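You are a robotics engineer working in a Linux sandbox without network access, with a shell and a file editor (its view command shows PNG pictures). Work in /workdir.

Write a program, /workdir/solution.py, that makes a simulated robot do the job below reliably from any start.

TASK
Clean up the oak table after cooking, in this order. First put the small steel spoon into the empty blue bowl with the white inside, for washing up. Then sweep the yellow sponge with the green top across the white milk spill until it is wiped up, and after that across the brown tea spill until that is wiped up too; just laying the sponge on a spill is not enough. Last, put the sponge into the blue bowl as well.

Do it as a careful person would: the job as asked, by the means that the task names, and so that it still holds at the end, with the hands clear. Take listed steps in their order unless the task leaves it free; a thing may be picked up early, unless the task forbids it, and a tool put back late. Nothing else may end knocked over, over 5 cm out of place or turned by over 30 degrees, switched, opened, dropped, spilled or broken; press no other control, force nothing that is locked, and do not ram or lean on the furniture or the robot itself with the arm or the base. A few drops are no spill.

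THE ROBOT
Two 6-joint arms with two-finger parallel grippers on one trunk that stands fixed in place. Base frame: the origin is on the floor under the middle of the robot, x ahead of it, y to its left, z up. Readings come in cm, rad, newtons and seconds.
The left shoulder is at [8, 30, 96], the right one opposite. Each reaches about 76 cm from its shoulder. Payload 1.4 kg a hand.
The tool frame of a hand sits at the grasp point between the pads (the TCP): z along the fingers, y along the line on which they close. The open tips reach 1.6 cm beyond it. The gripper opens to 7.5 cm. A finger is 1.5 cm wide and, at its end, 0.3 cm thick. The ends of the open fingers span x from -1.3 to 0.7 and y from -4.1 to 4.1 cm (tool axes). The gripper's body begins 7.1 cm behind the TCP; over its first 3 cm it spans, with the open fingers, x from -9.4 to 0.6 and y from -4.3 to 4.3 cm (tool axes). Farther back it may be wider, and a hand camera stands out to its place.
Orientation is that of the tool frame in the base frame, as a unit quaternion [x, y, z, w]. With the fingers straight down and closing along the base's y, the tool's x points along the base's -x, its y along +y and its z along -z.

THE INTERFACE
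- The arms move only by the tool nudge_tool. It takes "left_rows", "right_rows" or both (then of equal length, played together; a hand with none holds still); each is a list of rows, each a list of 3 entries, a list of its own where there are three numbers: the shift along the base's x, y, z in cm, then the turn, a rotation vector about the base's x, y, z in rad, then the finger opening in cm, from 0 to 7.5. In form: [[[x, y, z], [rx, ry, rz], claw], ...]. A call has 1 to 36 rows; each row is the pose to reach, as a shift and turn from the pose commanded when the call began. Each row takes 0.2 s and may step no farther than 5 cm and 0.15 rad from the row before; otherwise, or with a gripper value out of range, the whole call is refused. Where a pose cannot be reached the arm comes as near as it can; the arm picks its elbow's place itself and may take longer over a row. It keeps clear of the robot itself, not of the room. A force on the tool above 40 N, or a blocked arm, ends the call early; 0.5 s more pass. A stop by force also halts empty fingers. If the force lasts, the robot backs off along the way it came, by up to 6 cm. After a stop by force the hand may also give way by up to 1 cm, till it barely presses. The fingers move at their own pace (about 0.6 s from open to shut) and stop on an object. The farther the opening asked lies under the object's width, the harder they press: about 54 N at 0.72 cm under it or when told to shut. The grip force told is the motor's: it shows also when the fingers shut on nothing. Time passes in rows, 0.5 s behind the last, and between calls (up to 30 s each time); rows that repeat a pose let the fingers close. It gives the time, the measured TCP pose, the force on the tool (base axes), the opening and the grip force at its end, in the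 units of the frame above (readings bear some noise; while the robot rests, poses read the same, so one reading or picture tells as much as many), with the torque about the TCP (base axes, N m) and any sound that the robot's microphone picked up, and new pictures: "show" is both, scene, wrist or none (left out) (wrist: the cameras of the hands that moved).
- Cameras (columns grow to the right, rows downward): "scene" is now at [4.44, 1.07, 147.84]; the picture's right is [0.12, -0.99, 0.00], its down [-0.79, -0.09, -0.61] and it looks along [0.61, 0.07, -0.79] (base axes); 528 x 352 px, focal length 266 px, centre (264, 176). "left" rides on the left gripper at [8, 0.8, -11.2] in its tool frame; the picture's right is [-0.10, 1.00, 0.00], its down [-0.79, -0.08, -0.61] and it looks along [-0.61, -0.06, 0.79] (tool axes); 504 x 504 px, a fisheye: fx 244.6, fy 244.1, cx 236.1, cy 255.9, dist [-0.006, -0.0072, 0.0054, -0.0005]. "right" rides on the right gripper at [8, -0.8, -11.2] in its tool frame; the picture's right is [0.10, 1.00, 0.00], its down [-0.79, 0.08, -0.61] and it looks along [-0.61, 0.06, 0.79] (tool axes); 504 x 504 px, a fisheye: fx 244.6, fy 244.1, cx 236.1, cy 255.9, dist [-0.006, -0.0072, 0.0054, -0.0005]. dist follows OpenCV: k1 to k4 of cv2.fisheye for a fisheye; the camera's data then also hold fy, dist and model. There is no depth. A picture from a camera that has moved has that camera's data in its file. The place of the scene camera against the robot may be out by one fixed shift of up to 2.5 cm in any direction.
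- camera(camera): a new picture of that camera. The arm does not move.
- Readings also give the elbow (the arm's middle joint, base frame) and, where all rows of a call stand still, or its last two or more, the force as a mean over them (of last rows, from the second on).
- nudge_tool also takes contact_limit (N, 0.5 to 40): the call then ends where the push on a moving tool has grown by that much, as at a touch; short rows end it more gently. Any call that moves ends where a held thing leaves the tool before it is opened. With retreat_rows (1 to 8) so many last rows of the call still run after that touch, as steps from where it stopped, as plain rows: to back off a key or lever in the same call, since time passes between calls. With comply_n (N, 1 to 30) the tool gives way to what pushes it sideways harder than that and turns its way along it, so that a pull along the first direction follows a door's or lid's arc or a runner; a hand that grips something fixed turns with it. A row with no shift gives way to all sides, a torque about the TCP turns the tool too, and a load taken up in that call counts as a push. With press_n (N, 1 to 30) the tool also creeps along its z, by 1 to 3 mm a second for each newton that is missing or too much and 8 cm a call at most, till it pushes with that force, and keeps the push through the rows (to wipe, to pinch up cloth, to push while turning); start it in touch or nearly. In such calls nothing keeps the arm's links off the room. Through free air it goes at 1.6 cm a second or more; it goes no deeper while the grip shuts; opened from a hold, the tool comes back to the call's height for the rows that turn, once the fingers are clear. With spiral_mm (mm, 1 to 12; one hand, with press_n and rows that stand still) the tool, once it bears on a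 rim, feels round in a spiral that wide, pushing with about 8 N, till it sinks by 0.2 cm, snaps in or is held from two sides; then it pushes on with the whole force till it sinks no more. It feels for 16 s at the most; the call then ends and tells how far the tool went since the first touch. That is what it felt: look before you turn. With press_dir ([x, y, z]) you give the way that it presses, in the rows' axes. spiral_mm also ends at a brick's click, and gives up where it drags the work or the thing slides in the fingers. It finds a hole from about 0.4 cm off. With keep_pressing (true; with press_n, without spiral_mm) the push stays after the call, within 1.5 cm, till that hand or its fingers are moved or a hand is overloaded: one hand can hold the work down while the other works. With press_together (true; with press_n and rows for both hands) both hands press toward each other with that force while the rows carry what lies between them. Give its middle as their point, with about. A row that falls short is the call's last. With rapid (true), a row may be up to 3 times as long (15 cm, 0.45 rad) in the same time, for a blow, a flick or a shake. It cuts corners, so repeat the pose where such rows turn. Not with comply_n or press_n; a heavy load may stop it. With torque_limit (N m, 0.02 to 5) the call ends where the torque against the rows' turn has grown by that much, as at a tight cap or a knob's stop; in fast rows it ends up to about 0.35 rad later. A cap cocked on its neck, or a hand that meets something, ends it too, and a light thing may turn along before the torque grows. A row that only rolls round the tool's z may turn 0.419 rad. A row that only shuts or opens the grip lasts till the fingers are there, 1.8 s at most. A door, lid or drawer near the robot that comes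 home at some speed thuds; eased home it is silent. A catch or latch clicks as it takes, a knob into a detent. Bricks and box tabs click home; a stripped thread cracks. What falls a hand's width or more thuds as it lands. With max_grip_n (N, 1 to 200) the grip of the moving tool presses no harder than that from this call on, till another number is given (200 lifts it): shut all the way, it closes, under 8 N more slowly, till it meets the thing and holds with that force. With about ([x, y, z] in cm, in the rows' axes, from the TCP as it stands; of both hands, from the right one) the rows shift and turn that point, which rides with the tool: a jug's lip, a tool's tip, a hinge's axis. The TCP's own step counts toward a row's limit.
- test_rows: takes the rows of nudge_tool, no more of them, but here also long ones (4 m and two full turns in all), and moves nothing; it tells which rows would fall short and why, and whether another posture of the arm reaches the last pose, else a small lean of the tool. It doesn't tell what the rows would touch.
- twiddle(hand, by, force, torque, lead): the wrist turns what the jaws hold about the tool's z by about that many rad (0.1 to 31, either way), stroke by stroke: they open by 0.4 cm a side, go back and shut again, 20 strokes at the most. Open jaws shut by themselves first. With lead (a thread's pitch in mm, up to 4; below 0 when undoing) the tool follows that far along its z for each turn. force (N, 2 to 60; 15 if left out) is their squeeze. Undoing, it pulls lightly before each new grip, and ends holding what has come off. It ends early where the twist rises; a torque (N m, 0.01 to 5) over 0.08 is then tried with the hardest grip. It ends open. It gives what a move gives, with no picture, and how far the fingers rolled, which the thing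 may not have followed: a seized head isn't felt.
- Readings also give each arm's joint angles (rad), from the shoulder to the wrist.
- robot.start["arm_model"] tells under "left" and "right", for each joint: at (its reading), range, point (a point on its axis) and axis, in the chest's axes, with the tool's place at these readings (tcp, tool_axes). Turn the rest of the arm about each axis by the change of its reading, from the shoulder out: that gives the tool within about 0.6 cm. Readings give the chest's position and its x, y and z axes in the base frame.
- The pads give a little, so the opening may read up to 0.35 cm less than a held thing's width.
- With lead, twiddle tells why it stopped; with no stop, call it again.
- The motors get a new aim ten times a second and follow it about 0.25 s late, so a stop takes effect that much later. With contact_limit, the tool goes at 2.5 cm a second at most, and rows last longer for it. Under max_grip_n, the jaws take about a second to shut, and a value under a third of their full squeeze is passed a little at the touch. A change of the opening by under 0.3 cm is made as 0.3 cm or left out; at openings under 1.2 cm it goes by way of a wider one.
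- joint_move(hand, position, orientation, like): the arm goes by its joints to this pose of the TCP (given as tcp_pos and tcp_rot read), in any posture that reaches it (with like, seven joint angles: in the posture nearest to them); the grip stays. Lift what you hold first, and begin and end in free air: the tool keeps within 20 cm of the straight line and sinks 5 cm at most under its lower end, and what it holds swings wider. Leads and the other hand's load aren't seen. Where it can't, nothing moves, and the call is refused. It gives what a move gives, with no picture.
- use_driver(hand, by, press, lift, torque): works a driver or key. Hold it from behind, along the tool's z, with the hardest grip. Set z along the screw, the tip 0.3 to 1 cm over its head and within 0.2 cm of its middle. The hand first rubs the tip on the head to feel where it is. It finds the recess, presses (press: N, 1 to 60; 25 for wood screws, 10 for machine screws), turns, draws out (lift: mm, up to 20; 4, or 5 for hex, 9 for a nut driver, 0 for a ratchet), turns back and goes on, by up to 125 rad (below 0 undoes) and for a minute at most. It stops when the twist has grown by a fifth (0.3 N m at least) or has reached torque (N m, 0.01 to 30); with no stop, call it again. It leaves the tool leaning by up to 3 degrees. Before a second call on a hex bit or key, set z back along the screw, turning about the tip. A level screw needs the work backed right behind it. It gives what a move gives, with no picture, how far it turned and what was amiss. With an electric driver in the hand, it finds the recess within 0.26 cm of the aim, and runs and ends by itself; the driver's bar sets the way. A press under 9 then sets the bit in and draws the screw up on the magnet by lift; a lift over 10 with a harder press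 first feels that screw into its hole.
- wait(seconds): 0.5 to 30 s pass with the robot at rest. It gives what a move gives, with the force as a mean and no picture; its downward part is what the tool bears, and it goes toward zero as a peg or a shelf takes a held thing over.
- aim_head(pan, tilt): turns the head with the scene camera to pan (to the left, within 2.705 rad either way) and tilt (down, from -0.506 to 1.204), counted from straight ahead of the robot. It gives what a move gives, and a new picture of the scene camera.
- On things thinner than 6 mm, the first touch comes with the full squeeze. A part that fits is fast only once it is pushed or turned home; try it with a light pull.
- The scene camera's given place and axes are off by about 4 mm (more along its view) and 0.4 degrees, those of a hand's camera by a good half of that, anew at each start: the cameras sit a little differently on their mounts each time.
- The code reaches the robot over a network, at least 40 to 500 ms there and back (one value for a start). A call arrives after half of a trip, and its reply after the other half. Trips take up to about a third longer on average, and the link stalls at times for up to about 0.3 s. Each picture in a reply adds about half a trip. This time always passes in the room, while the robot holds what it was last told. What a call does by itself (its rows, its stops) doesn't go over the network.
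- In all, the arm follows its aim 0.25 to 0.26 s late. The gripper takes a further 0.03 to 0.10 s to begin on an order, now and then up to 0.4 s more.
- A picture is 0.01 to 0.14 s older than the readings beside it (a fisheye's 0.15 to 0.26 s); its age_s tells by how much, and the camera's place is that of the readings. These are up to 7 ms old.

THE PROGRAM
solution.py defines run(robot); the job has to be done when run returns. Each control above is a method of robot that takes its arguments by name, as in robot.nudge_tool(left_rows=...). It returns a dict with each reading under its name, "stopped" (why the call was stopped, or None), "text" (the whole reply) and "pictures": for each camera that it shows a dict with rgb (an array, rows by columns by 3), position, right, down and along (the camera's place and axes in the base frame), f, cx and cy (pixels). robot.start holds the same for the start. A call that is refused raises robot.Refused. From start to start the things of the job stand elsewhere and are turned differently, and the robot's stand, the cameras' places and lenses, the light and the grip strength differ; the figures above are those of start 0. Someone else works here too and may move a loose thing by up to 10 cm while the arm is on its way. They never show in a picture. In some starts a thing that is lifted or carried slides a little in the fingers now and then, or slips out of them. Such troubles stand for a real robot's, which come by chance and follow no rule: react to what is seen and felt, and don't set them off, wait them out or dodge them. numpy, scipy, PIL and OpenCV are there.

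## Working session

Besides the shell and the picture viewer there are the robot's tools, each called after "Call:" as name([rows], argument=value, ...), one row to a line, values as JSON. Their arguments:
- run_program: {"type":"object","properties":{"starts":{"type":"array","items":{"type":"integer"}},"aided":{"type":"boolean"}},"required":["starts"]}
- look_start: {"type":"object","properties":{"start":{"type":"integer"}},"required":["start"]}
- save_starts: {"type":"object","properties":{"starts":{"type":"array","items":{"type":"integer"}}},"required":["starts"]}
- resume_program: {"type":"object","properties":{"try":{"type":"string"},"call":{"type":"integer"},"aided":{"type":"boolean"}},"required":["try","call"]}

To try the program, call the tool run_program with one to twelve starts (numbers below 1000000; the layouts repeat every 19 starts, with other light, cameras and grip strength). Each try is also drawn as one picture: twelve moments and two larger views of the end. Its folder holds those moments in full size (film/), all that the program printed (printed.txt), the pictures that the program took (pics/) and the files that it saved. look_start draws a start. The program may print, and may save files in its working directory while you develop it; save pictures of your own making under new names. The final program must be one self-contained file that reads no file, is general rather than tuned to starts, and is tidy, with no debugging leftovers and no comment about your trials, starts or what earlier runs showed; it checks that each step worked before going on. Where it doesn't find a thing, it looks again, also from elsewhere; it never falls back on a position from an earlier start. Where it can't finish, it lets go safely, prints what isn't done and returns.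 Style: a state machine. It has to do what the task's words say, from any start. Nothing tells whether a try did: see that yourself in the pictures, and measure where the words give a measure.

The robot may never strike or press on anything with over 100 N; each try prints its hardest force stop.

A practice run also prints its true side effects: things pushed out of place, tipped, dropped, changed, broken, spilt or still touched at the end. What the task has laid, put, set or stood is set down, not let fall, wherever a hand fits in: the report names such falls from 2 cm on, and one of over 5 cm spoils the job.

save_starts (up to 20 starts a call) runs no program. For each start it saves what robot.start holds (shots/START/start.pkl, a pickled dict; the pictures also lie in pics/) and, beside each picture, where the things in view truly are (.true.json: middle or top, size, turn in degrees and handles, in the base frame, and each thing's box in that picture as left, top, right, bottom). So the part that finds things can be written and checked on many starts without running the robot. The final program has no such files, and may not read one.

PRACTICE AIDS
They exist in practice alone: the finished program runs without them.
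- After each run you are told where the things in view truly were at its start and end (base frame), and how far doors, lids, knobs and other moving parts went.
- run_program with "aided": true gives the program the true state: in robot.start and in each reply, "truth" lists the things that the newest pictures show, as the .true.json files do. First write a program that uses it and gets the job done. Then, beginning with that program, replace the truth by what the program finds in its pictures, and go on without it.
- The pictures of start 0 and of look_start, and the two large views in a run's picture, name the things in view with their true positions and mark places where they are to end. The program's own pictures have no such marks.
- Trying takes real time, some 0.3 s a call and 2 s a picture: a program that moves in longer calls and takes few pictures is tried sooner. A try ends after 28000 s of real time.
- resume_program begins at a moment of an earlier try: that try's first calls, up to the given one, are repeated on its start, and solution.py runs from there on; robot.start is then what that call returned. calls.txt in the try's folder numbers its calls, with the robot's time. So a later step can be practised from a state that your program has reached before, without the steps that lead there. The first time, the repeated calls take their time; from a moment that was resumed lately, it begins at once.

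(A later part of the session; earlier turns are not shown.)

```bash
cd /workdir/dev; cat p1_vision.py
```

```text
# ---------------------------------------------------------------- pictures

class View:
    """One picture with its camera. A hand camera's view also has the hand's place and axes."""

    def __init__(self, picture, tcp=None, tool=None):
        self.rgb = picture["rgb"].astype(np.float32)
        self.position = np.array(picture["position"], float)
        self.axes = np.array([picture["right"], picture["down"], picture["along"]], float)
        self.focal = np.array([picture["f"], picture.get("fy", picture["f"])])
        self.centre = np.array([picture["cx"], picture["cy"]]) - 0.5
        self.tcp, self.tool = tcp, tool
        self.angles = np.linspace(0, 1.35, 400)
        if picture.get("model") == "fisheye":
            self.radii = self.angles * np.polyval([*picture["dist"][::-1], 1], self.angles ** 2)
        else:
            self.radii = np.tan(self.angles)
        rows, columns = np.indices(self.rgb.shape[:2])
        self.rays = self.rays_at(np.stack([columns, rows], -1))
        self.clear = np.ones(rows.shape, bool) if tcp is None else self.past_the_hand()
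        self.balance()

    def balance(self):
        """Take out the colour cast, with the table's oak as the known colour."""
        colours, spots = Colours(self.rgb), self.hit(self.rays, TABLE)
        oak = self.clear & (colours.bright > 4) & (apart(spots, on_table(55, 0)) < 25)
        oak &= (np.abs(colours.red - OAK[0]) < 0.2) & (np.abs(colours.yellow - OAK[1]) < 0.2)
        if oak.sum() > 2000:
            cast = np.median(colours.red[oak]) - OAK[0], 0, OAK[1] - np.median(colours.yellow[oak])
            self.rgb *= np.exp(-np.array(cast, np.float32))

    def project(self, points):
        local = (points - self.position) @ self.axes.T
        off_axis = np.linalg.norm(local[..., :2], axis=-1) + 1e-9
        radius = np.interp(np.arctan2(off_axis, local[..., 2]), self.angles, self.radii)
        return self.centre + self.focal * local[..., :2] * (radius / off_axis)[..., None]

    def rays_at(self, pixels):
        offset = (pixels - self.centre) / self.focal
        radius = np.linalg.norm(offset, axis=-1, keepdims=True) + 1e-9
        angle = np.interp(radius, self.radii, self.angles)
        return np.concatenate([offset / radius * np.sin(angle), np.cos(angle)], -1) @ self.axes

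    def hit(self, rays, height):
        """Where rays meet the level plane at this height."""
        return self.position + rays * (height - self.position[2]) / np.minimum(rays[..., 2:], -0.02)

    def past_the_hand(self):
        """The pixels inside the lens's circle that the open fingers and the gripper leave free."""
        rays, eye = self.rays @ self.tool, (self.position - self.tcp) @ self.tool
        level = eye + rays * (1.8 - eye[2]) / np.maximum(rays[..., 2:], 0.02)
        between = (np.abs(level[..., 1]) < 3.2) & (level[..., 0] > -9)
        return ((level[..., 0] > 1.0) | between) & (self.rays @ self.axes[2] > np.cos(1.02))

    def finger_edges(self, opening):
        """How well the fingers' inner edges fit the picture, for each of the camera's mount errors."""
        sides = np.array([[-1], [1]])
        edges = FINGER_EDGE + np.multiply.outer(sides * opening / 2 - MOUNT_ERRORS, [0, 1, 0])[..., None, :]
        columns, rows = np.moveaxis(self.project(self.tcp + edges @ self.tool.T), -1, 0)
        shades = map_coordinates(self.rgb.mean(-1), [rows, columns], order=1)
        return gaussian_filter1d((sides * np.gradient(shades, axis=1).mean(-1)).sum(0), 2)


class Colours:
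    """Colour maps that shade changes little: log ratios of the channels."""

    def __init__(self, rgb):
        logs = np.log(np.maximum(rgb, 0) + 5)
        self.red = logs[..., 0] - logs[..., 1]
        self.yellow = logs[..., 1] - logs[..., 2]
        self.white = logs.min(-1)
        self.bright = logs.max(-1)
        self.tint = np.abs(self.red - 0.05) + np.abs(self.yellow - 0.1)


class TopView(Colours):
    """A picture redrawn from straight above, true to scale at one height."""

    def __init__(self, view, height, zone=ZONE, step=0.25):
        self.corner, self.step = np.array([zone[0][0], zone[1][0]]), step
        x, y = np.meshgrid(np.arange(*zone[0], step), np.arange(*zone[1], step), indexing="ij")
        self.points = np.stack([x, y, np.full_like(x, TABLE)], -1)
        u, v = np.moveaxis(view.project(self.points + (height - TABLE) * UP).astype(np.float32), -1, 0)
        self.seen = cv2.remap(view.clear.astype(np.uint8), u, v, cv2.INTER_NEAREST) > 0
        rgb = cv2.remap(cv2.GaussianBlur(view.rgb, (0, 0), 0.7), u, v, cv2.INTER_LINEAR)
        rgb[~self.seen] = np.median(rgb[self.seen], axis=0) if self.seen.any() else 0
        super().__init__(rgb)

    def sample(self, values, points, order=0):
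        """The map's values at these points; beyond its border, masks are false and the rest goes on unchanged."""
        cells = np.moveaxis((points[..., :2] - self.corner) / self.step, -1, 0)
        return map_coordinates(values, cells, order=order, mode="constant" if values.dtype == bool else "nearest")

    def smooth(self, values, sigma):
        return cv2.GaussianBlur(values.astype(np.float32), (0, 0), sigma / self.step)

    def wood(self):
        """Cells with the colour of the table top."""
        warm = self.seen & (self.tint > 0.3) & (self.red > 0.15)
        like = self.seen & (self.tint > 0.17)
        for values, spread in ((self.red, 0.22), (self.yellow, 0.3), (self.bright, 0.7)):
            like &= np.abs(values - np.median(values[warm] if warm.any() else values)) < spread
        return like


def around(at, half):
    return (at[0] - half, at[0] + half), (at[1] - half, at[1] + half)


@dataclass
class Fit:
    """A thing fitted to a picture, with the hand's true tilt and rise against its readings."""
    thing: Thing
    tilt: float = 0.0
    rise: float = 0.0
    misfit: float = 0.0
    cost: float = 0.0


def fit_outlines(view, outlines, guess):
    """Fit a thing to outlines: pairs of (rays through the outline, points of each convex part within it)."""
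    pivot = view.position if view.tcp is None else view.tcp
    loose = np.array([30, 30, 3] + ([0.005, 0.005, 1.0] if view.tcp is None else [0.06, 0.06, 0.6]))
    start = np.array([guess.at[0], guess.at[1], guess.yaw, 0, 0, 0])
    ahead = outlines[0][0].mean(0)
    frame = Rotation.align_vectors([UP], [ahead])[0]

    def flat(rays):
        rays = frame.apply(rays)
        return view.focal[0] * rays[:, :2] / np.maximum(rays[:, 2:], 1e-3)

    def gaps(p):
        turn = Rotation.from_rotvec([p[3], p[4], 0])
        eye = pivot + turn.apply(view.position - pivot) + p[5] * UP

        def outside(pixels, part):
            rays = turn.inv().apply(laid_out(part, on_table(p[0], p[1]), p[2]) - eye)
            sides = ConvexHull(flat(rays), qhull_options="QJ").equations
            return (pixels @ sides[:, :2].T + sides[:, 2]).max(1)

        return np.concatenate([np.min([outside(pixels, part) for part in parts], 0) for pixels, parts in seen])

    def residuals(p, scale):
        gap = gaps(p)
        robust = np.sign(gap) * scale * np.sqrt(np.log1p((gap / scale) ** 2))
        return np.concatenate([robust * np.sqrt(20 / len(gap)), (p - start) / loose])

    seen = [(flat(rays), parts) for rays, parts in outlines]
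    best = start
    for scale in (20.0, 2.0):
        best = least_squares(residuals, best, args=(scale,), x_scale=[1, 1, 0.1, 0.05, 0.05, 0.5],
                             method="lm", max_nfev=300).x
    return Fit(replace(guess, at=on_table(best[0], best[1]), yaw=best[2]), np.hypot(*best[3:5]), best[5],
               np.percentile(np.abs(gaps(best)), 70), (residuals(best, 2.0) ** 2).sum())


def outline_rays(view, mask, window):
    """Rays through the border of a mask's large parts, except where they run out of the window."""
    fine = cv2.resize(mask.astype(np.float32), None, fx=3, fy=3, interpolation=cv2.INTER_LINEAR)
    contours, _ = cv2.findContours((fine > 0.5).astype(np.uint8), cv2.RETR_EXTERNAL, cv2.CHAIN_APPROX_NONE)
    if not contours:
        return np.zeros((0, 3))
    longest = max(len(contour) for contour in contours)
    pixels = (np.vstack([contour for contour in contours if len(contour) > 0.25 * longest])[:, 0] - 1) / 3
    free = cv2.erode(window.astype(np.uint8), np.ones((5, 5), np.uint8), borderValue=0)
    columns, rows = np.clip(pixels, 0, None).astype(int).T
    pixels = pixels[free[rows, columns] > 0]
    return view.rays_at(pixels[::max(1, len(pixels) // 120)])


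def find_sponge(view, bowl=None):
    """The yellow and green blob of a sponge's size, fitted lying flat or on its side."""
    rgb = cv2.GaussianBlur(view.rgb, (0, 0), 0.7)
    colours = Colours(rgb)
    spots = view.hit(view.rays, TABLE + SPONGE_HEIGHT)
    area = ((spots - view.position) ** 2).sum(-1) / view.focal.prod()
    inside = view.clear & (colours.bright > 2.9)
    for axis, (low, high) in enumerate(ZONE):
        inside &= (spots[..., axis] > low - 10) & (spots[..., axis] < high)
    green = inside & (colours.red < -0.02) & (colours.yellow - colours.red > 0.16)
    both = green | inside & (colours.yellow - colours.red > 0.4)
    both = cv2.morphologyEx(both.astype(np.uint8), cv2.MORPH_OPEN, np.ones((3, 3), np.uint8))
    count, labels = cv2.connectedComponents(both)
    deep_green = green & (colours.red < -0.06) & (colours.yellow - colours.red > 0.25)
    sizes, greens = (np.bincount(labels.ravel(), (area * mask).ravel(), count) for mask in (both, deep_green))
    greens[(sizes < 10) | (sizes > 130)] = 0
    if greens.max() < 0.6:
        return None
    whole = labels == greens.argmax()
    green &= whole
    if bowl is not None and apart(view.hit(view.rays[whole].mean(0), TABLE + BOWL_HEIGHT), bowl.at) < 5.5:
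        return Fit(Thing(bowl.at, in_bowl=True))

    def guess(mask):
        (x, y), (a, b), angle = cv2.minAreaRect(spots[mask][:, :2].astype(np.float32))
        return Thing(on_table(x, y), np.radians(angle) + (np.pi / 2 if b > a else 0))

    outline = outline_rays(view, whole, view.clear)
    if len(outline) < 20:
        return None
    box = rounded_box(SPONGE_LENGTH, SPONGE_WIDTH, (0, SPONGE_HEIGHT), 0.6)
    flat = (outline, [box])
    fits = []
    green_faces_us = green.sum() > 0.3 * whole.sum()
    upended = green_faces_us and view.tcp is None and view.rays[green, 2].mean() < view.rays[whole, 2].mean() - 0.001
    if green_faces_us and not upended:
        pad = rounded_box(SPONGE_LENGTH, SPONGE_WIDTH, (SPONGE_HEIGHT - SPONGE_PAD, SPONGE_HEIGHT), 0.6)
        fits.append(fit_outlines(view, [flat, (outline_rays(view, green, view.clear), [pad])], guess(green)))
    if not fits or fits[0].misfit > 2.0:
        upright = (outline, [box[:, [0, 2, 1]] + [0, -SPONGE_HEIGHT / 2, SPONGE_WIDTH / 2]])
        for turn in np.arange(4) * np.pi / 4:
            first = replace(guess(whole), yaw=guess(whole).yaw + turn)
            fits.append(fit_outlines(view, [upright], replace(first, on_side=True)))
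            fits += [] if upended else [fit_outlines(view, [flat], first)]
    best = min(fits, key=lambda fit: fit.misfit)
    return best if best.misfit < 4.0 else None


def find_bowl(view, zone=ZONE, least=0.4):
    """The white disc of the rim's size with some blue at its border."""
    spokes = ring(1.0, 48)

    def best_disc(height):
        top = TopView(view, TABLE + height, zone)
        white = top.smooth(top.white - 2 * np.minimum(top.tint, 0.4), 0.25)
        centres = top.points[::2, ::2].reshape(-1, 1, 3)
        inner, rim, outer = (top.sample(white, centres + (BOWL_RADIUS + d) * spokes) for d in (-0.9, -0.2, 0.9))
        scores = np.clip(np.maximum(inner, rim) - outer, 0, 0.6).mean(1) / 0.6
        return scores.max(), centres[scores.argmax(), 0], height, top

    doubts = (0,) if view.tcp is None else (-1.2, 0, 1.2, 2.4)
    score, centre, height, top = max((best_disc(BOWL_HEIGHT + doubt) for doubt in doubts), key=lambda disc: disc[0])
    if score < least:
        return None
    border = centre + np.vstack([ring(radius, 90) for radius in np.arange(6.5, 11, 0.25)])
    if view.tcp is None and (top.sample(top.red + top.yellow, border) < 0.12).sum() < 5:
        return None
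    radii = np.arange(-1.4, 1.4, 0.05) + BOWL_RADIUS
    points = centre + height * UP + radii[:, None, None] * spokes
    pixels = view.project(points)[..., ::-1]
    whiteness = Colours(cv2.GaussianBlur(view.rgb, (0, 0), 0.8))
    profile = map_coordinates(np.exp(whiteness.white), np.moveaxis(pixels, -1, 0), order=1, mode="nearest")
    steps = profile[:-4] - profile[4:]
    edge = points[steps.argmax(0) + 2, np.arange(len(spokes))]
    beyond = profile[np.minimum(steps.argmax(0) + 8, len(radii) - 1), np.arange(len(spokes))]
    rays = (edge - view.position)[profile.max(0) > 1.4 * beyond]
    if len(rays) < 16:
        return None
    rays /= np.linalg.norm(rays, axis=1, keepdims=True)
    DBG('bowl score', score, height)
    return fit_outlines(view, [(rays, [ring(BOWL_RADIUS, 72) + BOWL_HEIGHT * UP])], Thing(centre))


def off_bowl(eye, rays, bowl):
    """How far rays from the eye pass outside the bowl, taken as half a ball; below 0 they meet it."""
    rays, middle = rays / np.linalg.norm(rays, axis=-1, keepdims=True), bowl.at + BOWL_HEIGHT * UP
    to_rim = (middle[2] - eye[2]) / np.minimum(rays[..., 2], -0.02)
    nearest = eye + rays * np.maximum(rays @ (middle - eye), to_rim)[..., None]
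    return np.linalg.norm(nearest - middle, axis=-1) - BOWL_RADIUS


def shows_bowl(view, bowl):
    """Whether a view from very near has no wood where the bowl should be, and no blue or white just beyond it."""
    colours, outside = Colours(cv2.GaussianBlur(view.rgb, (0, 0), 1.0)), off_bowl(view.position, view.rays, bowl)
    inside, beyond = outside < -1.2, view.clear & (outside > 1.5) & (outside < 5)
    wood = (colours.red > 0.18) & (np.abs(colours.yellow - colours.red - 0.07) < 0.2) & (colours.bright > 3.3)
    white = (colours.tint < 0.15) & (colours.bright > np.percentile(colours.bright[inside], 80) - 0.3)
    blue = colours.red + colours.yellow < -0.5
    DBG('bowl check', (wood & inside).sum() / inside.sum(), ((blue | white) & beyond).sum() / inside.sum())
    return (wood & inside).sum() + ((blue | white) & beyond).sum() < 0.15 * inside.sum()


def find_spoon(view, zone=ZONE, bowl=None, least=0.51, in_shade=False):
    """The grey streak with a wide head that has wood on both sides; in the bowl's shade, both may be dark."""
    top = TopView(view, TABLE + 0.7, zone, 0.2)
    tint, wood = top.smooth(np.minimum(top.tint, 0.6), 0.15), top.smooth(top.wood(), 0.3) > 0.4
    unlike = top.smooth(top.white, 0.3) < np.median(top.white) - 0.5
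    if bowl is not None:
        shaded = in_shade & (apart(top.points, bowl.at) < BOWL_RADIUS + 6)
        unlike = unlike & ~shaded | (off_bowl(view.position, top.points - view.position, bowl) < 0.5)
        wood |= shaded
    tint[unlike] = 0.6
    stations = np.linspace(0.5 - SPOON_LENGTH / 2, SPOON_LENGTH / 2 - 0.5, 14)
    head = (stations > -6.2) & (stations < -3)
    body, flank = np.where(head, 0.9, 0.1), np.where(stations < -2, 2.7, 1.5)
    probes = np.stack([np.stack([stations, side, 0 * side], -1)
                       for side in (-flank, -body, 0 * body, body, flank)]).reshape(-1, 3)

    def best_of(centres, yaws, order):
        scores = []
        for yaw in yaws:
            points = laid_out(probes, centres, yaw).reshape(len(centres), 5, -1, 3)
            values = top.sample(tint, points, order)
            contrast = np.minimum(values[:, 0], values[:, 4]) - values[:, 1:4].mean(1)
            free = top.sample(wood, points[:, ::4]).mean(2).min(1)
            scores.append(np.tanh(contrast / 0.25).mean(1) * np.minimum(free / 0.6, 1) ** 2)
        turn, place = np.unravel_index(np.argmax(scores), np.shape(scores))
        return Thing(centres[place], yaws[turn]), scores[turn][place]

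    greyer = top.smooth(tint, 1.2) - tint > 0.04
    centres = top.points[::2, ::2][greyer[::2, ::2]]
    if not len(centres):
        return None
    spoon, _ = best_of(centres, np.radians(np.arange(0, 360, 5)), 0)
    nudges = np.stack(np.meshgrid(np.arange(-12, 13) * 0.1, np.arange(-5, 6) * 0.1, [0.0]), -1).reshape(-1, 3)
    spoon, score = best_of(laid_out(nudges, spoon.at, spoon.yaw), spoon.yaw + np.radians(np.arange(-5, 6)), 1)
    DBG('spoon score', score)
    if score < least:
        return None
    if view.tcp is None:
        return Fit(spoon)
    return outline_spoon(view, spoon, bowl) or (Fit(spoon) if score > 0.7 else None)


def outline_spoon(view, line, bowl):
    """Fit the spoon to the grey along this line of a close view; ever purer grey, where the wood has a sheen."""
    spots = view.hit(view.rays, TABLE + 0.7) - line.at
    along, across = (np.abs(spots @ bearing(line.yaw + turn)) for turn in (0, np.pi / 2))
    near = view.clear & (along < 16) & (across < 2.6)
    if bowl is not None:
        near &= off_bowl(view.position, view.rays, bowl) > 0.3
    tint = Colours(cv2.GaussianBlur(view.rgb, (0, 0), 0.8)).tint
    tint /= np.percentile(tint[near], 75)
    wood = cv2.erode((near & (tint > 0.7)).astype(np.uint8), np.ones((3, 3), np.uint8)) > 0
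    if wood.sum() < 100:
        return None
    brinks = ConvexHull(spots[wood][:, :2], qhull_options="QJ").equations
    near[near] = (spots[near][:, :2] @ brinks[:, :2].T + brinks[:, 2]).max(1) < 0
    guesses = [Thing(line.at + shift * bearing(line.yaw), line.yaw + turn)
               for turn in (0, np.pi) for shift in (0, -3, 3)]
    fits = []
    for limit in (0.55, 0.42, 0.3):
        grey = cv2.morphologyEx((near & (tint < limit)).astype(np.uint8), cv2.MORPH_CLOSE, np.ones((5, 5), np.uint8))
        count, labels = cv2.connectedComponents(grey)
        on_axis = np.bincount(labels[(labels > 0) & (along < 6) & (across < 0.5)], minlength=count)
        outline = outline_rays(view, on_axis[labels] > 15, near)
        if len(outline) >= 20:
            fits += [fit_outlines(view, [(outline, spoon_shapes())], guess) for guess in guesses]
        if any(fit.misfit < 1.3 for fit in fits):
            break
    return min((fit for fit in fits if fit.misfit < 5), key=lambda fit: fit.cost, default=None)


def bowl_shades(view, bowl):
    """The pattern of light and dark inside the bowl's rim."""
    top = TopView(view, TABLE + BOWL_HEIGHT, around(bowl.at, 10))
    inside = np.vstack([ring(radius, int(10 * radius)) for radius in np.arange(0.5, BOWL_RADIUS - 1, 0.5)])
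    shades = top.sample(top.smooth(top.white, 0.2), bowl.at + inside, order=1)
    return shades - np.median(shades)


def find_front_edge(top):
    """The table's near edge, x = a + b y: the longest line with the bright top beyond it."""
    y = np.arange(-40.0, 40.0)
    lines = np.stack(np.meshgrid(np.arange(ZONE[0][0] + 1, 55, 0.25), np.arange(-0.3, 0.3, 0.01)), -1).reshape(-1, 2)
    points = np.stack(np.broadcast_arrays(lines[:, :1] + lines[:, 1:] * y, y), -1)
    step = top.sample(top.bright, points + [0.6, 0]) - top.sample(top.bright, points - [0.6, 0])
    return lines[np.clip(step, 0, 0.7).mean(1).argmax()]


@dataclass
class Spill:
    """A puddle: the middle of what is left of it, the table cells that it covered, and its contrast at first."""
    name: str
    at: np.ndarray
    cells: np.ndarray
    depth: float = 1.0
    left: tuple = ()            # what remained after each wipe

    @property
    def gone(self):
        """Whether nothing is left, or only a faint mark that another wipe did not change."""
        before, now = (1.0, 1.0, *self.left)[-2:]
        return now < 0.3 or before - 0.1 < now < 0.55

    def contrast(self, top):
        """How much each of its cells differs from the wood around, toward the liquid's colour."""
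        tone = top.smooth(-top.red if self.name == "milk" else top.yellow, 0.3)
        return top.sample(tone, self.cells) - np.median(top.sample(tone, self.cells.mean(0) + ring(5.0, 36)))

    def check(self, top):
        """Note how strongly its worst patch still shows after a wipe, and where."""
        shares = self.contrast(top) / self.depth
        self.left += (shares.max(),)
        self.at = self.cells[shares >= min(shares.max(), 0.3)].mean(0)


def find_spill(top, name, taken):
    """The patch with the tone of milk or tea that has plain wood all around it, away from taken places."""
    border, disc = ring(4.8, 24), np.vstack([ring(0.7, 4), ring(1.4, 8), ring(2.0, 12)])

    def against_wood(centres, offsets):
        return [top.sample(tone, centres + offsets) - np.median(top.sample(tone, centres + border), -1, keepdims=True)
                for tone in (top.red, top.yellow, top.bright)]

    def likeness(centres, offsets):
        """How much points look like the liquid, and how much like a glint that hides its colour."""
        redder, yellower, brighter = against_wood(centres, offsets)
        if name == "milk":
            return np.clip(np.minimum(-(redder + yellower) / 0.2 - 1, brighter / 0.1 + 1.5), 0, 1), 0 * brighter
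        misses = (redder - 0.07) / 0.055, (yellower - 0.19) / 0.095, (brighter + 0.24) / 0.12
        brown = np.clip((top.sample(top.red, centres + offsets) - OAK[0]) / 0.08, 0, 1)
        glint = np.clip(np.minimum(brighter, -redder - yellower) / 0.15, 0, 1)
        return brown * np.exp(-sum(miss ** 2 for miss in misses)), glint

    centres = top.points[::2, ::2].reshape(-1, 1, 3)
    usable = top.sample(top.wood(), centres + border).mean(1) > 0.6
    for place, radius in taken:
        usable &= apart(centres[:, 0], place) > radius
    centres = centres[usable]
    if not len(centres):
        return None
    redder, yellower, brighter = against_wood(centres, border)
    plain = (np.abs(redder) + np.abs(yellower) < 0.15) & (np.abs(brighter) < 0.2)
    liquid, glint = likeness(centres, disc)
    scores = liquid.mean(1) / np.maximum(1 - glint.mean(1), 0.5) * plain.mean(1) ** 2
    centre = centres[scores.argmax(), 0]
    DBG(name + ' score', scores.max(), np.where(apart(centres[:, 0], centre) > 5, scores, 0).max())
    if scores.max() < (0.6 if name == "milk" else 0.26):
        return None
    offsets = top.points[apart(top.points, centre) < 4.2] - centre
    cells = centre + offsets[np.maximum(*likeness(centre, offsets)) > 0.3]
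    spill = Spill(name, cells.mean(0), cells)
    return replace(spill, depth=np.percentile(spill.contrast(top), 90))
```

```bash
cd /workdir/dev; cat p2_arm.py
```

```text
# ---------------------------------------------------------------- arms

def hand_poses(at, heading, lean):
    at, heading, lean = np.broadcast_arrays(at, np.asarray(heading)[..., None], np.asarray(lean)[..., None])
    return np.concatenate([at, heading[..., :1], lean[..., :1]], -1)


def raised(poses, height):
    return poses + np.multiply.outer(height, [0, 0, 1, 0, 0])


def tool_axes(poses):
    """The tool's axes, as columns."""
    ahead, across = bearing(poses[..., 3]), bearing(poses[..., 3] + np.pi / 2)
    cos, sin = np.cos(poses[..., 4:]), np.sin(poses[..., 4:])
    return np.stack([-cos * ahead - sin * UP, across, sin * ahead - cos * UP], -1)


def hand_balls(opening):
    """Balls (x, y, z, radius) in the tool frame that stand for the fingers, the gripper and its camera."""
    half = np.vstack([FINGER_BALLS + [0, opening / 2, 0, 0], BODY_BALLS])
    return np.vstack([half, half * [1, -1, 1, 1], CAMERA_BALLS])


def gaps_to(obstacle, poses, balls):
    """How far each ball is beside and above an obstacle: an upright cylinder (middle, radius, height)."""
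    middle, radius, height = obstacle
    centres = poses[..., None, :3] + balls[:, :3] @ np.swapaxes(tool_axes(poses), -1, -2)
    return apart(centres, middle) - radius - balls[:, 3], centres[..., 2] - TABLE - height - balls[:, 3]


def room(poses, obstacles, balls):
    """The narrowest gap between the balls and the obstacles, at each pose."""
    gaps = [np.maximum(*gaps_to(obstacle, poses, balls)).min(-1) for obstacle in obstacles]
    return np.min([np.full(poses.shape[:-1], np.inf), *gaps], axis=0)


def roominess(poses, obstacles, balls):
    """The room, on the scale of ease: 1 for ample."""
    return np.interp(room(poses, obstacles, balls), [-10, 0, 1.2, 2.8], [-4, HOPELESS, 0.1, 1])


class Link:
    """The robot, with its latest readings."""

    def __init__(self, robot):
        self.robot, self.readings = robot, dict(robot.start)

    def call(self, control, **arguments):
        try:
            reply = getattr(self.robot, control)(**arguments)
        except self.robot.Refused as refusal:
            raise Setback(f"{control} was refused: {refusal}") from refusal
        self.readings.update(reply)
        return reply


class Arm:
    """One arm: what it can reach, and its moves. All moves aim from the measured pose, since the joints are soft."""

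    UPPER, FORE, WRIST, TCP = 26.4, 25.2, 7.37, np.array([4.3, 0, 16.7])

    def __init__(self, link, side):
        self.link, self.side = link, side
        sign = 1 if side == "left" else -1
        self.base = np.array([6.0, 30.0 * sign, 96.0])
        self.rest = np.array([28.0, 45.0 * sign, TABLE + 18, 0.5 * sign, 0.3])
        self.opening = OPEN
        self.hold = None
        self.climb = 0.0            # the sum of all rises that were asked for
        self.sag = 0.0              # how much lower the hand is than it reads, by sight and touch
        self.edge_votes = -10 * MOUNT_ERRORS ** 2

    def reading(self, name):
        return np.array(self.link.readings[f"{self.side}_{name}"], float)

    @property
    def axes(self):
        return Rotation.from_quat(self.reading("tcp_rot")).as_matrix()

    @property
    def pose(self):
        heading = azimuth(self.axes[:, 1]) - np.pi / 2
        fingers = self.axes[:, 2]
        lean = np.arctan2(fingers @ bearing(heading), -fingers[2])
        return hand_poses(self.reading("tcp_pos") - self.sag * UP, heading, lean)

    def slack(self, poses):
        """How far poses are from the arm's limits: below 0 out of reach, from 1 on comfortable."""
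        axes = tool_axes(poses)
        wrist = poses[..., :3] + self.sag * UP - axes @ self.TCP - self.base
        out = bearing(azimuth(wrist))
        drop = np.arctan2(axes[..., 2, 2], (axes[..., 2] * out).sum(-1))
        far, high = apart(wrist, 0) - 2 - self.WRIST * np.cos(drop), wrist[..., 2] - self.WRIST * np.sin(drop)
        span = np.hypot(far, high)
        bend = np.arccos(np.clip((span ** 2 - self.UPPER ** 2 - self.FORE ** 2) / (2 * self.UPPER * self.FORE), -1, 1))
        fore = np.arctan2(high, far) - np.arctan2(self.UPPER * np.sin(bend), self.FORE + self.UPPER * np.cos(bend))
        hinge = np.cos(drop)[..., None] * UP - np.sin(drop)[..., None] * out
        roll = np.arctan2((hinge * axes[..., 1]).sum(-1), -(hinge * axes[..., 0]).sum(-1))
        return np.min([(self.UPPER + self.FORE - 1.4 - span) / 3.5, (span - 15) / 4,
                       (1.5 - np.abs(fore - drop - 0.24)) / 0.3, (2.0 - np.abs(roll)) / 0.3], axis=0)

    def ease(self, poses, obstacles, balls):
        """The slack, or the room to the obstacles where that is tighter; 1 at most."""
        return np.minimum(self.slack(poses), roominess(poses, obstacles, balls))

    def within_reach(self, poses):
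        """The poses, drawn toward the shoulder as far as is needed."""
        inward = hand_poses(bearing(azimuth(self.base - poses[..., :3])), 0.0, 0.0)
        drawn = poses + np.multiply.outer(np.arange(0, 20, 0.25), inward)
        first = (self.slack(drawn) >= 0).argmax(0)
        return poses + 0.25 * first[..., None] * inward

    def unwound(self, poses):
        """The poses with their headings counted from the arm's own line, so that no turn goes round the back."""
        out = azimuth(poses[..., :3] - self.base)
        return hand_poses(poses[..., :3], out + wrap(poses[..., 3] - out), poses[..., 4])

    def route(self, goal, obstacles, height):
        """Poses up, round the shoulder at this height or as much higher as the obstacles ask, and down."""
        def polar(pose):
            offset = pose[:3] - self.base
            return np.array([apart(offset, 0), azimuth(offset), wrap(pose[3] - azimuth(offset)), pose[4]])

        start = self.pose
        radius, angle, turn, lean = np.linspace(polar(start), polar(goal), 80).T
        level = self.base * [1, 1, 0] + radius[:, None] * bearing(angle) + height * UP
        path = hand_poses(level, angle + turn, lean)
        balls = hand_balls(self.opening) if self.hold is None else self.hold.balls()
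        for _ in range(2):
            path = self.within_reach(path)
            lift = np.zeros(len(path))
            for obstacle in obstacles:
                beside, above = gaps_to(obstacle, path, balls)
                lift = np.maximum(lift, np.where(beside < 4, 3.0 - above, 0).max(-1))
            path = raised(path, (lift - 1.5 * apart(path[:, None], path)).max(1))
        path[:, 2] = np.maximum(path[:, 2], np.maximum(start[2] - apart(path, start), goal[2] - apart(path, goal)))
        path = self.unwound(np.vstack([start, path, goal]))
        return self.within_reach(np.vstack([np.linspace(*path[:2], 10), path[2:-2], np.linspace(*path[-2:], 10)]))

    def top_pace(self, poses):
        """The longest row that is safe here: with the arm stretched, the joints' friction reads as a great force."""
        return 0.6 + 3 * np.maximum(self.slack(poses), 0)

    def play(self, rows, **options):
        """Run rows, and make sure that nothing stopped them and that what was held still is."""
        reply = self.link.call("nudge_tool", **{f"{self.side}_rows": rows}, **options)
        self.climb += rows[-1][0][2]
        if self.hold is not None and not self.hold.is_firm():
            name, self.hold = self.hold.name, None
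            raise Setback(f"the {name} slipped out of the {self.side} hand")
        if reply["stopped"]:
            raise Setback(f"the {self.side} hand was stopped: {reply['stopped']}")

    def follow(self, path, step, rest=1):
        """Go along poses at this many cm a row."""
        path = self.unwound(np.vstack([self.pose, path]))
        steps, pace = np.diff(path, axis=0), np.minimum(step, self.top_pace(path[1:]))
        rows = np.maximum(np.linalg.norm(steps[:, :3], axis=1) / pace, np.linalg.norm(steps[:, 3:], axis=1) / 0.1)
        rows = np.concatenate([[0], np.cumsum(rows + 1e-6)])
        marks = np.r_[np.linspace(0, rows[-1], int(rows[-1]) + 2)[1:], [rows[-1]] * rest]
        poses = np.stack([np.interp(marks, rows, column) for column in path.T], -1)
        for part in np.array_split(poses, 1 + len(poses) // 34):
            shifts = part[:, :3] - self.pose[:3]
            turns = Rotation.from_matrix(tool_axes(part) @ self.axes.T).as_rotvec()
            lead = [[(shifts[0] / 2).tolist(), (turns[0] / 2).tolist(), self.opening]]
            lead *= bool(np.linalg.norm(shifts[0]) > 4.5 or np.linalg.norm(turns[0]) > 0.14)
            self.play(lead + [[shift.tolist(), turn.tolist(), self.opening] for shift, turn in zip(shifts, turns)])

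    def travel(self, goal, obstacles=(), height=TABLE + CRUISE):
        """Go to a pose: low and slowly with a load, above all that stands on the table without."""
        if self.hold is None:
            self.follow(self.route(goal, obstacles, height), 3.5)
        else:
            self.follow(self.route(goal, obstacles, TABLE + self.hold.height + CARRY), 2.5)
        self.settle(goal, 1.2)

    def settle(self, goal, tolerance, weights=(1, 1, 1), tries=3):
        """Aim again until the error, weighted along the heading, across it and upward, is small."""
        goal = self.within_reach(goal)
        for _ in range(tries):
            error = Rotation.from_rotvec(-goal[3] * UP).apply(self.pose[:3] - goal[:3])
            if np.linalg.norm(error * weights) < tolerance:
                return
            self.follow(goal, 2.0)

    def descend(self, goal, tolerance):
        """Go down in short steps, keeping to the line above the goal; tells whether the way was free."""
        height, lag = self.pose[2] - goal[2], self.pose[2] - self.climb
        for above in np.linspace(height, 0, 2 + int(max(height, 0) / 2))[1:]:
            self.follow(self.within_reach(raised(goal, above)), 1.0, rest=0)
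            self.settle(raised(goal, above), tolerance, (0.4, 1, 0), tries=2)
            if self.pose[2] - self.climb > lag + 2.5:
                return False
        return True

    def lift(self, height):
        """Rise, straight up where the arm reaches; the command's first centimetre only unloads the joints."""
        goal = self.pose[2] + height
        for extra in (0.7, 0.2, 0.2, 0.2):
            left = goal - self.pose[2]
            if left < min(0.8, height / 3):
                return
            top = self.within_reach(raised(self.pose, left + extra))
            shift = top[:3] - self.pose[:3]
            rows = min(36, 2 + int(np.linalg.norm(shift) / min(1.8, self.top_pace(top))))
            self.play([[part.tolist(), [0, 0, 0], self.opening] for part in np.linspace(0, shift, rows + 1)[1:]])

    def step_aside(self, obstacles):
        """Draw what is held along the table and out from under a rim, so that it can rise."""
        shifts = np.vstack([np.zeros(3), *(ring(far, 12) for far in np.arange(1.0, 6.0))])
        poses = self.pose + hand_poses(shifts, 0.0, 0.0)
        gaps = np.minimum(room(poses, obstacles, self.hold.balls()), 2.0)
        best = (gaps - 0.2 * apart(shifts, 0) + np.minimum(self.slack(poses), 0)).argmax()
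        if best > 0:
            self.follow(self.within_reach(raised(poses[best], 0.5)), 1.0)

    def stay(self, rows):
        return [[[0, 0, 0], [0, 0, 0], self.opening]] * rows

    def touch_down(self, force):
        self.play(self.stay(8), press_n=force, press_dir=[0, 0, -1])

    def learn_sag(self, more):
        self.sag = float(np.clip(self.sag + more, -1.2, 2.8))

    def set_fingers(self, opening, force=FULL_GRIP):
        self.opening = opening
        rows = self.stay(5 if force == FULL_GRIP else 12)
        self.link.call("nudge_tool", **{f"{self.side}_rows": rows}, max_grip_n=force)

    def keep_off_brink(self, outward):
        """Roll and shift the hand a little, so that the finger on this side cannot hook under the table's edge."""
        ahead, across = bearing(self.pose[3]), bearing(self.pose[3] + np.pi / 2)
        side = np.clip(1.5 * outward @ across, -1, 1)
        self.play([[(-0.7 * side * share * across).tolist(), (0.15 * side * share * ahead).tolist(), self.opening]
                   for share in (0.5, 1, 1)])

    def look(self):
        """A view from the hand, with the camera's place set right by where it sees the fingers."""
        picture = self.link.call("camera", camera=self.side)["pictures"][self.side]
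        picture = {**picture, "position": np.array(picture["position"]) - self.sag * UP}
        view = View(picture, self.pose[:3], self.axes)
        if self.hold is None:
            self.edge_votes += view.finger_edges(self.reading("opening"))
        view.position += MOUNT_ERRORS[self.edge_votes.argmax()] * self.axes[:, 1]
        return view


@dataclass
class Hold:
    """A way to hold the spoon or the sponge: from above and behind, across its width."""
    name: str
    arm: Arm
    turn: float         # from the thing's yaw to the hand's heading
    lean: float
    on_side: bool = False
    along: float = 0.0  # how far from its middle, toward its yaw, it is gripped
    skew: float = 0.0   # how far the closing fingers turn it

    @property
    def ahead(self):
        """How far the thing's middle lies ahead of the TCP."""
        return -self.along * np.cos(self.turn) + (3.2 * self.lean ** 2 if self.name == "sponge" else 0)

    @property
    def height(self):
        """How far its underside lies below the TCP."""
        return TIPS if self.name == "spoon" else TIPS + 0.6

    @property
    def width(self):
        """The opening while it is held."""
        if self.name == "spoon":
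            return 3.2 if self.along < 0 else 1.2
        return 2.4 if self.on_side else 4.5

    @property
    def spread(self):
        """The opening that takes it in and lets it go."""
        return self.width + 3.3 if self.name == "spoon" else OPEN

    @property
    def strain(self):
        """How much less sure it is than a straight hold at the usual place."""
        return self.skew ** 2 + 0.3 * (self.along not in (0.0, HANDLE)) + 3 * max(0.0, self.lean - MAX_LEAN)

    def is_firm(self):
        return self.arm.reading("opening") > (0.05 if self.name == "spoon" else 0.25 * self.width)

    def poses(self, at, yaw, dip=0.0):
        """Hand poses that have the middle of its underside at these places, its yaw end dipped by this angle."""
        heading, dip = np.asarray(yaw + self.turn), dip * np.cos(self.turn)
        forward, up = bearing(heading), UP
        forward, up = np.cos(dip) * forward - np.sin(dip) * up, np.sin(dip) * forward + np.cos(dip) * up
        return hand_poses(at - self.ahead * forward + self.height * up, heading, self.lean - dip)

    def grasp(self, at, yaw):
        """Hand poses that take hold of it where it lies."""
        return self.poses(at, yaw) + [0, 0, 0, self.skew, 0]

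    def balls(self):
        """The hand's balls, with those of the held thing."""
        half = SPOON_LENGTH / 2 - 1 if self.name == "spoon" else SPONGE_LENGTH / 2 - 1
        sides = (0.0,) if self.name == "spoon" else (-2.0, 2.0)
        points = np.array([[x, y, 1.0] for x in np.linspace(-half, half, 5) for y in sides])
        pose = self.poses(np.zeros(3), 0.0)
        load = (points - pose[:3]) @ tool_axes(pose)
        return np.vstack([hand_balls(self.width + 1), np.c_[load, np.full(len(load), 1.2)]])


@dataclass
class Rake(Hold):
    """A way to pull the spoon's handle aside with the tips of the shut fingers."""
    pull: float = 0.0   # from its yaw to the way it is pulled
    spread = strain = 0.0

    def grasp(self, at, yaw):
        """Hand poses that have the tips beside the handle."""
        heading, tips = yaw + self.turn, at + self.along * bearing(yaw) - 2.0 * bearing(yaw + self.pull)
        return hand_poses(tips + TIPS * (UP - np.sin(self.lean) * bearing(heading)), heading, self.lean)
```

```bash
cd /workdir/dev; cat p3_plan.py
```

```text
# ---------------------------------------------------------------- what is known, and plans

class Table:
    """What is known of the table. The scene camera's sights are corrected by how the hand cameras' differ."""

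    def __init__(self):
        self.sighted = {}           # things by name, as the last survey saw them
        self.close = {}             # things that a hand camera has seen since
        self.spills = {}
        self.offsets = []
        self.top = self.edge = None
        self.empty_bowl = None      # its shades, before anything was lifted

    @property
    def drift(self):
        return np.median(self.offsets, axis=0) if self.offsets else np.zeros(3)

    def place(self, name):
        if name in self.close:
            return self.close[name]
        return replace(self.sighted[name], at=self.sighted[name].at + self.drift)

    def calibrate(self, name):
        offset = self.close[name].at - self.sighted[name].at
        if apart(offset, self.drift) < 5:
            self.offsets.append(offset)

    def lies_out(self, name):
        return name in self.sighted and not self.sighted[name].in_bowl

    def obstacles(self, *left_out):
        """Upright cylinders (middle, radius, height) for the things that a hand must not meet."""
        found = []
        if "bowl" in self.sighted and "bowl" not in left_out:
            bowl = self.place("bowl").at
            found.append((bowl, BOWL_RADIUS, BOWL_HEIGHT))
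            if "spoon" in self.sighted and not self.lies_out("spoon"):
                found.append((bowl + BOWL_RADIUS * bearing(self.sighted["spoon"].yaw), 2.0, BOWL_HEIGHT + 2))
        if self.lies_out("sponge") and "sponge" not in left_out:
            sponge = self.place("sponge")
            height = SPONGE_WIDTH if sponge.on_side else SPONGE_HEIGHT
            found += [(sponge.at + end * bearing(sponge.yaw), 3.4, height) for end in (-2, 2)]
        return found

    def inside_edge(self, points):
        """How far points, as the scene camera has them, lie in from the table's front edge."""
        return points[..., 0] - self.edge[0] - self.edge[1] * points[..., 1]

    def free_spots(self, name):
        """Places between the hands for the thing: on bare wood, well in from the edge, hiding no spill."""
        radius = (SPOON_LENGTH if name == "spoon" else SPONGE_LENGTH) / 2 + 2
        bare = self.top.wood() | (apart(self.top.points, self.sighted[name].at) < radius)
        spots = self.top.points[::8, ::8].reshape(-1, 3)
        probes = np.vstack([ring(radius * share, 16) for share in (0.3, 0.65, 1.0)])
        free = self.top.sample(bare, spots[:, None] + probes).mean(1) > 0.9
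        free &= self.inside_edge(spots) > radius + 1
        free &= (np.abs(spots[:, 1]) < 27) & (spots[:, 0] < 60)
        for spill in self.spills.values():
            free &= spill.gone | (apart(spots, spill.cells.mean(0) - [3, 0, 0]) > radius + 6)
        return spots[free] + self.drift


@dataclass
class Plan:
    """The hand poses that do a step with some hold, and how easy they are to reach."""
    ease: float
    poses: np.ndarray


class Planner:
    """Chooses hands, holds and poses. Ease is 1 for what is comfortable, and below 0 for what falls short."""

    YAWS = np.radians(np.arange(0, 360, 10))
    LEANS = np.linspace(0, MAX_LEAN, 10)

    def __init__(self, arms, table):
        self.arms, self.table = arms, table
        self.failed = []            # holds that did not work out on the present step

    def holds(self, name, leans=LEANS):
        """Each hand from either end, at each lean."""
        along = HANDLE if name == "spoon" else 0.0
        return [Hold(name, arm, turn, lean, self.table.place(name).on_side, along)
                for arm in self.arms for turn in (0.0, np.pi) for lean in leans]

    def awkward_holds(self, name):
        """Holds that are good only to fetch a thing that lies badly: askew, or at one end."""
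        skews = (0.0, -0.3, 0.3, -0.55, 0.55) if name == "spoon" else (0.0, -0.15, 0.15)
        holds = self.holds(name)
        for hold in self.holds(name, (0.0, 0.3, 0.55, MAX_LEAN, MAX_LEAN + 0.06)):
            holds += [replace(hold, along=end) for end in (SPOON_ENDS if name == "spoon" else [-np.cos(hold.turn)])]
        return [replace(hold, skew=skew) for hold in holds for skew in skews]

    def rakes(self):
        """Ways to pull the spoon's handle away from the bowl, if it lies right beside that."""
        spoon, bowl = self.table.place("spoon"), self.table.place("bowl")
        if apart(spoon.at, bowl.at) > BOWL_RADIUS + 4:
            return []
        pull = np.copysign(1.85, (spoon.at - bowl.at) @ bearing(spoon.yaw + np.pi / 2))
        return [Rake("spoon", arm, turn, lean, along=along, pull=pull)
                for arm in self.arms for turn in self.YAWS[::2] for lean in self.LEANS[1::2] for along in (3.5, 5.0)]

    def grasp_ease(self, hold, at, yaw):
        poses = hold.grasp(at, yaw)
        ease = hold.arm.ease(poses, self.table.obstacles(hold.name), hand_balls(hold.spread))
        return np.minimum(ease, hold.arm.slack(raised(poses, 4)) + 0.2)

    def approach_ease(self, hold):
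        """The ease of taking the thing up from where it lies, with the way down to it."""
        thing = self.table.place(hold.name)
        way = hold.arm.within_reach(raised(hold.grasp(thing.at, thing.yaw), np.arange(2, 9, 2)))
        roomy = roominess(way, self.table.obstacles(hold.name), hand_balls(hold.spread)).min()
        return min(roomy, self.grasp_ease(hold, thing.at, thing.yaw))

    def use(self, hold, step):
        return self.wipe(hold, step) if step in SPILLS else self.stow(hold)

    def stow(self, hold):
        """The pose to let go at. The spoon goes in head down, its handle over the rim; the sponge along it."""
        arm, bowl, plans = hold.arm, self.table.place("bowl").at, []
        if hold.name == "spoon":
            steep, shallow = (2.2 - 0.4 * np.cos(hold.turn), 5.6, 0.26, 0.0), (1.6, 6.0, 0.15, 0.6)
            ways = [(hold.poses(bowl + out * bearing(self.YAWS) + height * UP, self.YAWS, -slope), cost)
                    for out, height, slope, cost in (steep, shallow)]
        else:
            askew = 0.4 * np.sin(self.YAWS - self.table.sighted["spoon"].yaw) ** 2
            level, tilted = (3.9, 0.0, 0.0), (4.7, 0.3, 0.8)
            ways = [(hold.poses(bowl + height * UP, self.YAWS, -slope * np.cos(hold.turn)), cost + askew * (1 - cost))
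                    for height, slope, cost in (level, tilted)]
        arrived = arm.hold is not None and apart(arm.pose[:3], bowl) < BOWL_RADIUS
        facing, weight = (arm.pose[3], 0.3) if arrived else (azimuth(bowl - arm.base), 0.05)
        for poses, cost in ways:
            ease = np.min([arm.ease(poses, self.table.obstacles(hold.name), CAMERA_BALLS),
                           arm.slack(raised(poses, 3)) + 0.3, (poses[:, 4] + 0.2) / 0.15], axis=0) * (1 - cost)
            best = (ease - weight * np.abs(wrap(poses[:, 3] - facing))).argmax()
            plans.append(Plan(ease[best], poses[best]))
        return max(plans, key=lambda plan: plan.ease)

    def wipe(self, hold, name):
        """The two ends of a sideways stroke across the spill, as long as there is room for."""
        arm, table = hold.arm, self.table
        obstacles = table.obstacles("sponge")
        if name == "milk" and "tea" in table.spills:
            obstacles.append((table.spills["tea"].at + table.drift, 5.0, 1.0))
        marks = np.arange(-STROKE, STROKE + 1)
        spots = table.spills[name].at + table.drift + marks[:, None, None] * bearing(self.YAWS + np.pi / 2)
        poses = hold.poses(spots, self.YAWS)
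        lanes = np.array([hold.poses(spots + ahead * bearing(self.YAWS), self.YAWS)
                          for ahead in (min(LANES), max(LANES) + CREEP)])
        roomy = np.minimum(room(lanes, obstacles, hold.balls()).min(0) / 2.5, 1)
        slack = arm.slack(poses) + 0.2
        usable = (roomy > 0.4) & (slack > 0) | (np.abs(marks) <= 2)[:, None]
        before, after = (np.cumprod(half, 0).sum(0) - 1 for half in (usable[STROKE::-1], usable[STROKE:]))
        ease = np.minimum(roomy + 0.3, slack)[STROKE - 2:STROKE + 3].min(0).clip(None, 1)
        ease *= np.sqrt(np.minimum(before, 7) * np.minimum(after, 7)) / 7
        best = (ease + 0.01 * (before + after) + 0.02 * slack[STROKE].clip(None, 3)).argmax()
        return Plan(ease[best], poses[[STROKE - before[best], STROKE + after[best]], best])

    def merit(self, hold, grasp, use):
        failures = sum(other.arm is hold.arm and other.turn == hold.turn and abs(other.lean - hold.lean) < 0.15
                       for other in self.failed)
        return np.minimum(grasp, use) + 0.25 * (grasp + use) - 0.15 * abs(hold.lean - 0.4) - 0.15 * failures ** 2

    def choose(self, name, step):
        """The best hold on the thing, and whether it serves the step or only to lay the thing better."""
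        rated = [(hold, self.approach_ease(hold), self.use(hold, step).ease) for hold in self.holds(name)]
        best_use = max(use for _, _, use in rated)
        if best_use < HOPELESS:
            raise Stuck(f"there is no way to {STEPS[step]} within the arms' reach")
        enough = min(0.45 * best_use, best_use - 0.1)
        serving = [(hold, grasp, use) for hold, grasp, use in rated if grasp > 0.1 and use >= enough]
        if serving:
            return max(serving, key=lambda option: self.merit(*option))[0], True
        if max(grasp for _, grasp, _ in rated) < 0.1:
            holds = self.awkward_holds(name) + (self.rakes() if name == "spoon" else [])
            rated = [(hold, self.approach_ease(hold), 0.0) for hold in holds]
        fetching = [(hold, grasp, 0.4) for hold, grasp, _ in rated if grasp >= HOPELESS]
        if not fetching:
            raise Stuck(f"neither hand can get at the {name}")
        return max(fetching, key=lambda option: self.merit(*option) - option[0].strain)[0], False

    def rest(self, hold, step):
        """Where to lay the held thing down so that it can be taken up well for this step."""
        spots, yaws = self.table.free_spots(hold.name)[:, None], self.YAWS[::2]
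        if not len(spots):
            raise Setback(f"there is no free place for the {hold.name}")
        later = np.full((len(spots), len(yaws)), -1.0)
        for other in self.holds(hold.name):
            use = self.use(other, step).ease
            if use >= HOPELESS:
                later = np.maximum(later, self.merit(other, self.grasp_ease(other, spots, yaws), use))
        poses, now = hold.poses(spots, yaws), self.grasp_ease(replace(hold, skew=0.0), spots, yaws)
        start = hold.arm.pose
        scores = later + 0.6 * now - 10 * (now < 0.2) - 0.01 * apart(poses, start)
        scores -= 0.05 * np.abs(wrap(poses[..., 3] - start[3]))
        scores += 0.025 * np.minimum(apart(spots, self.table.place("bowl").at), 3 * BOWL_RADIUS)
        return poses[np.unravel_index(scores.argmax(), scores.shape)]
```

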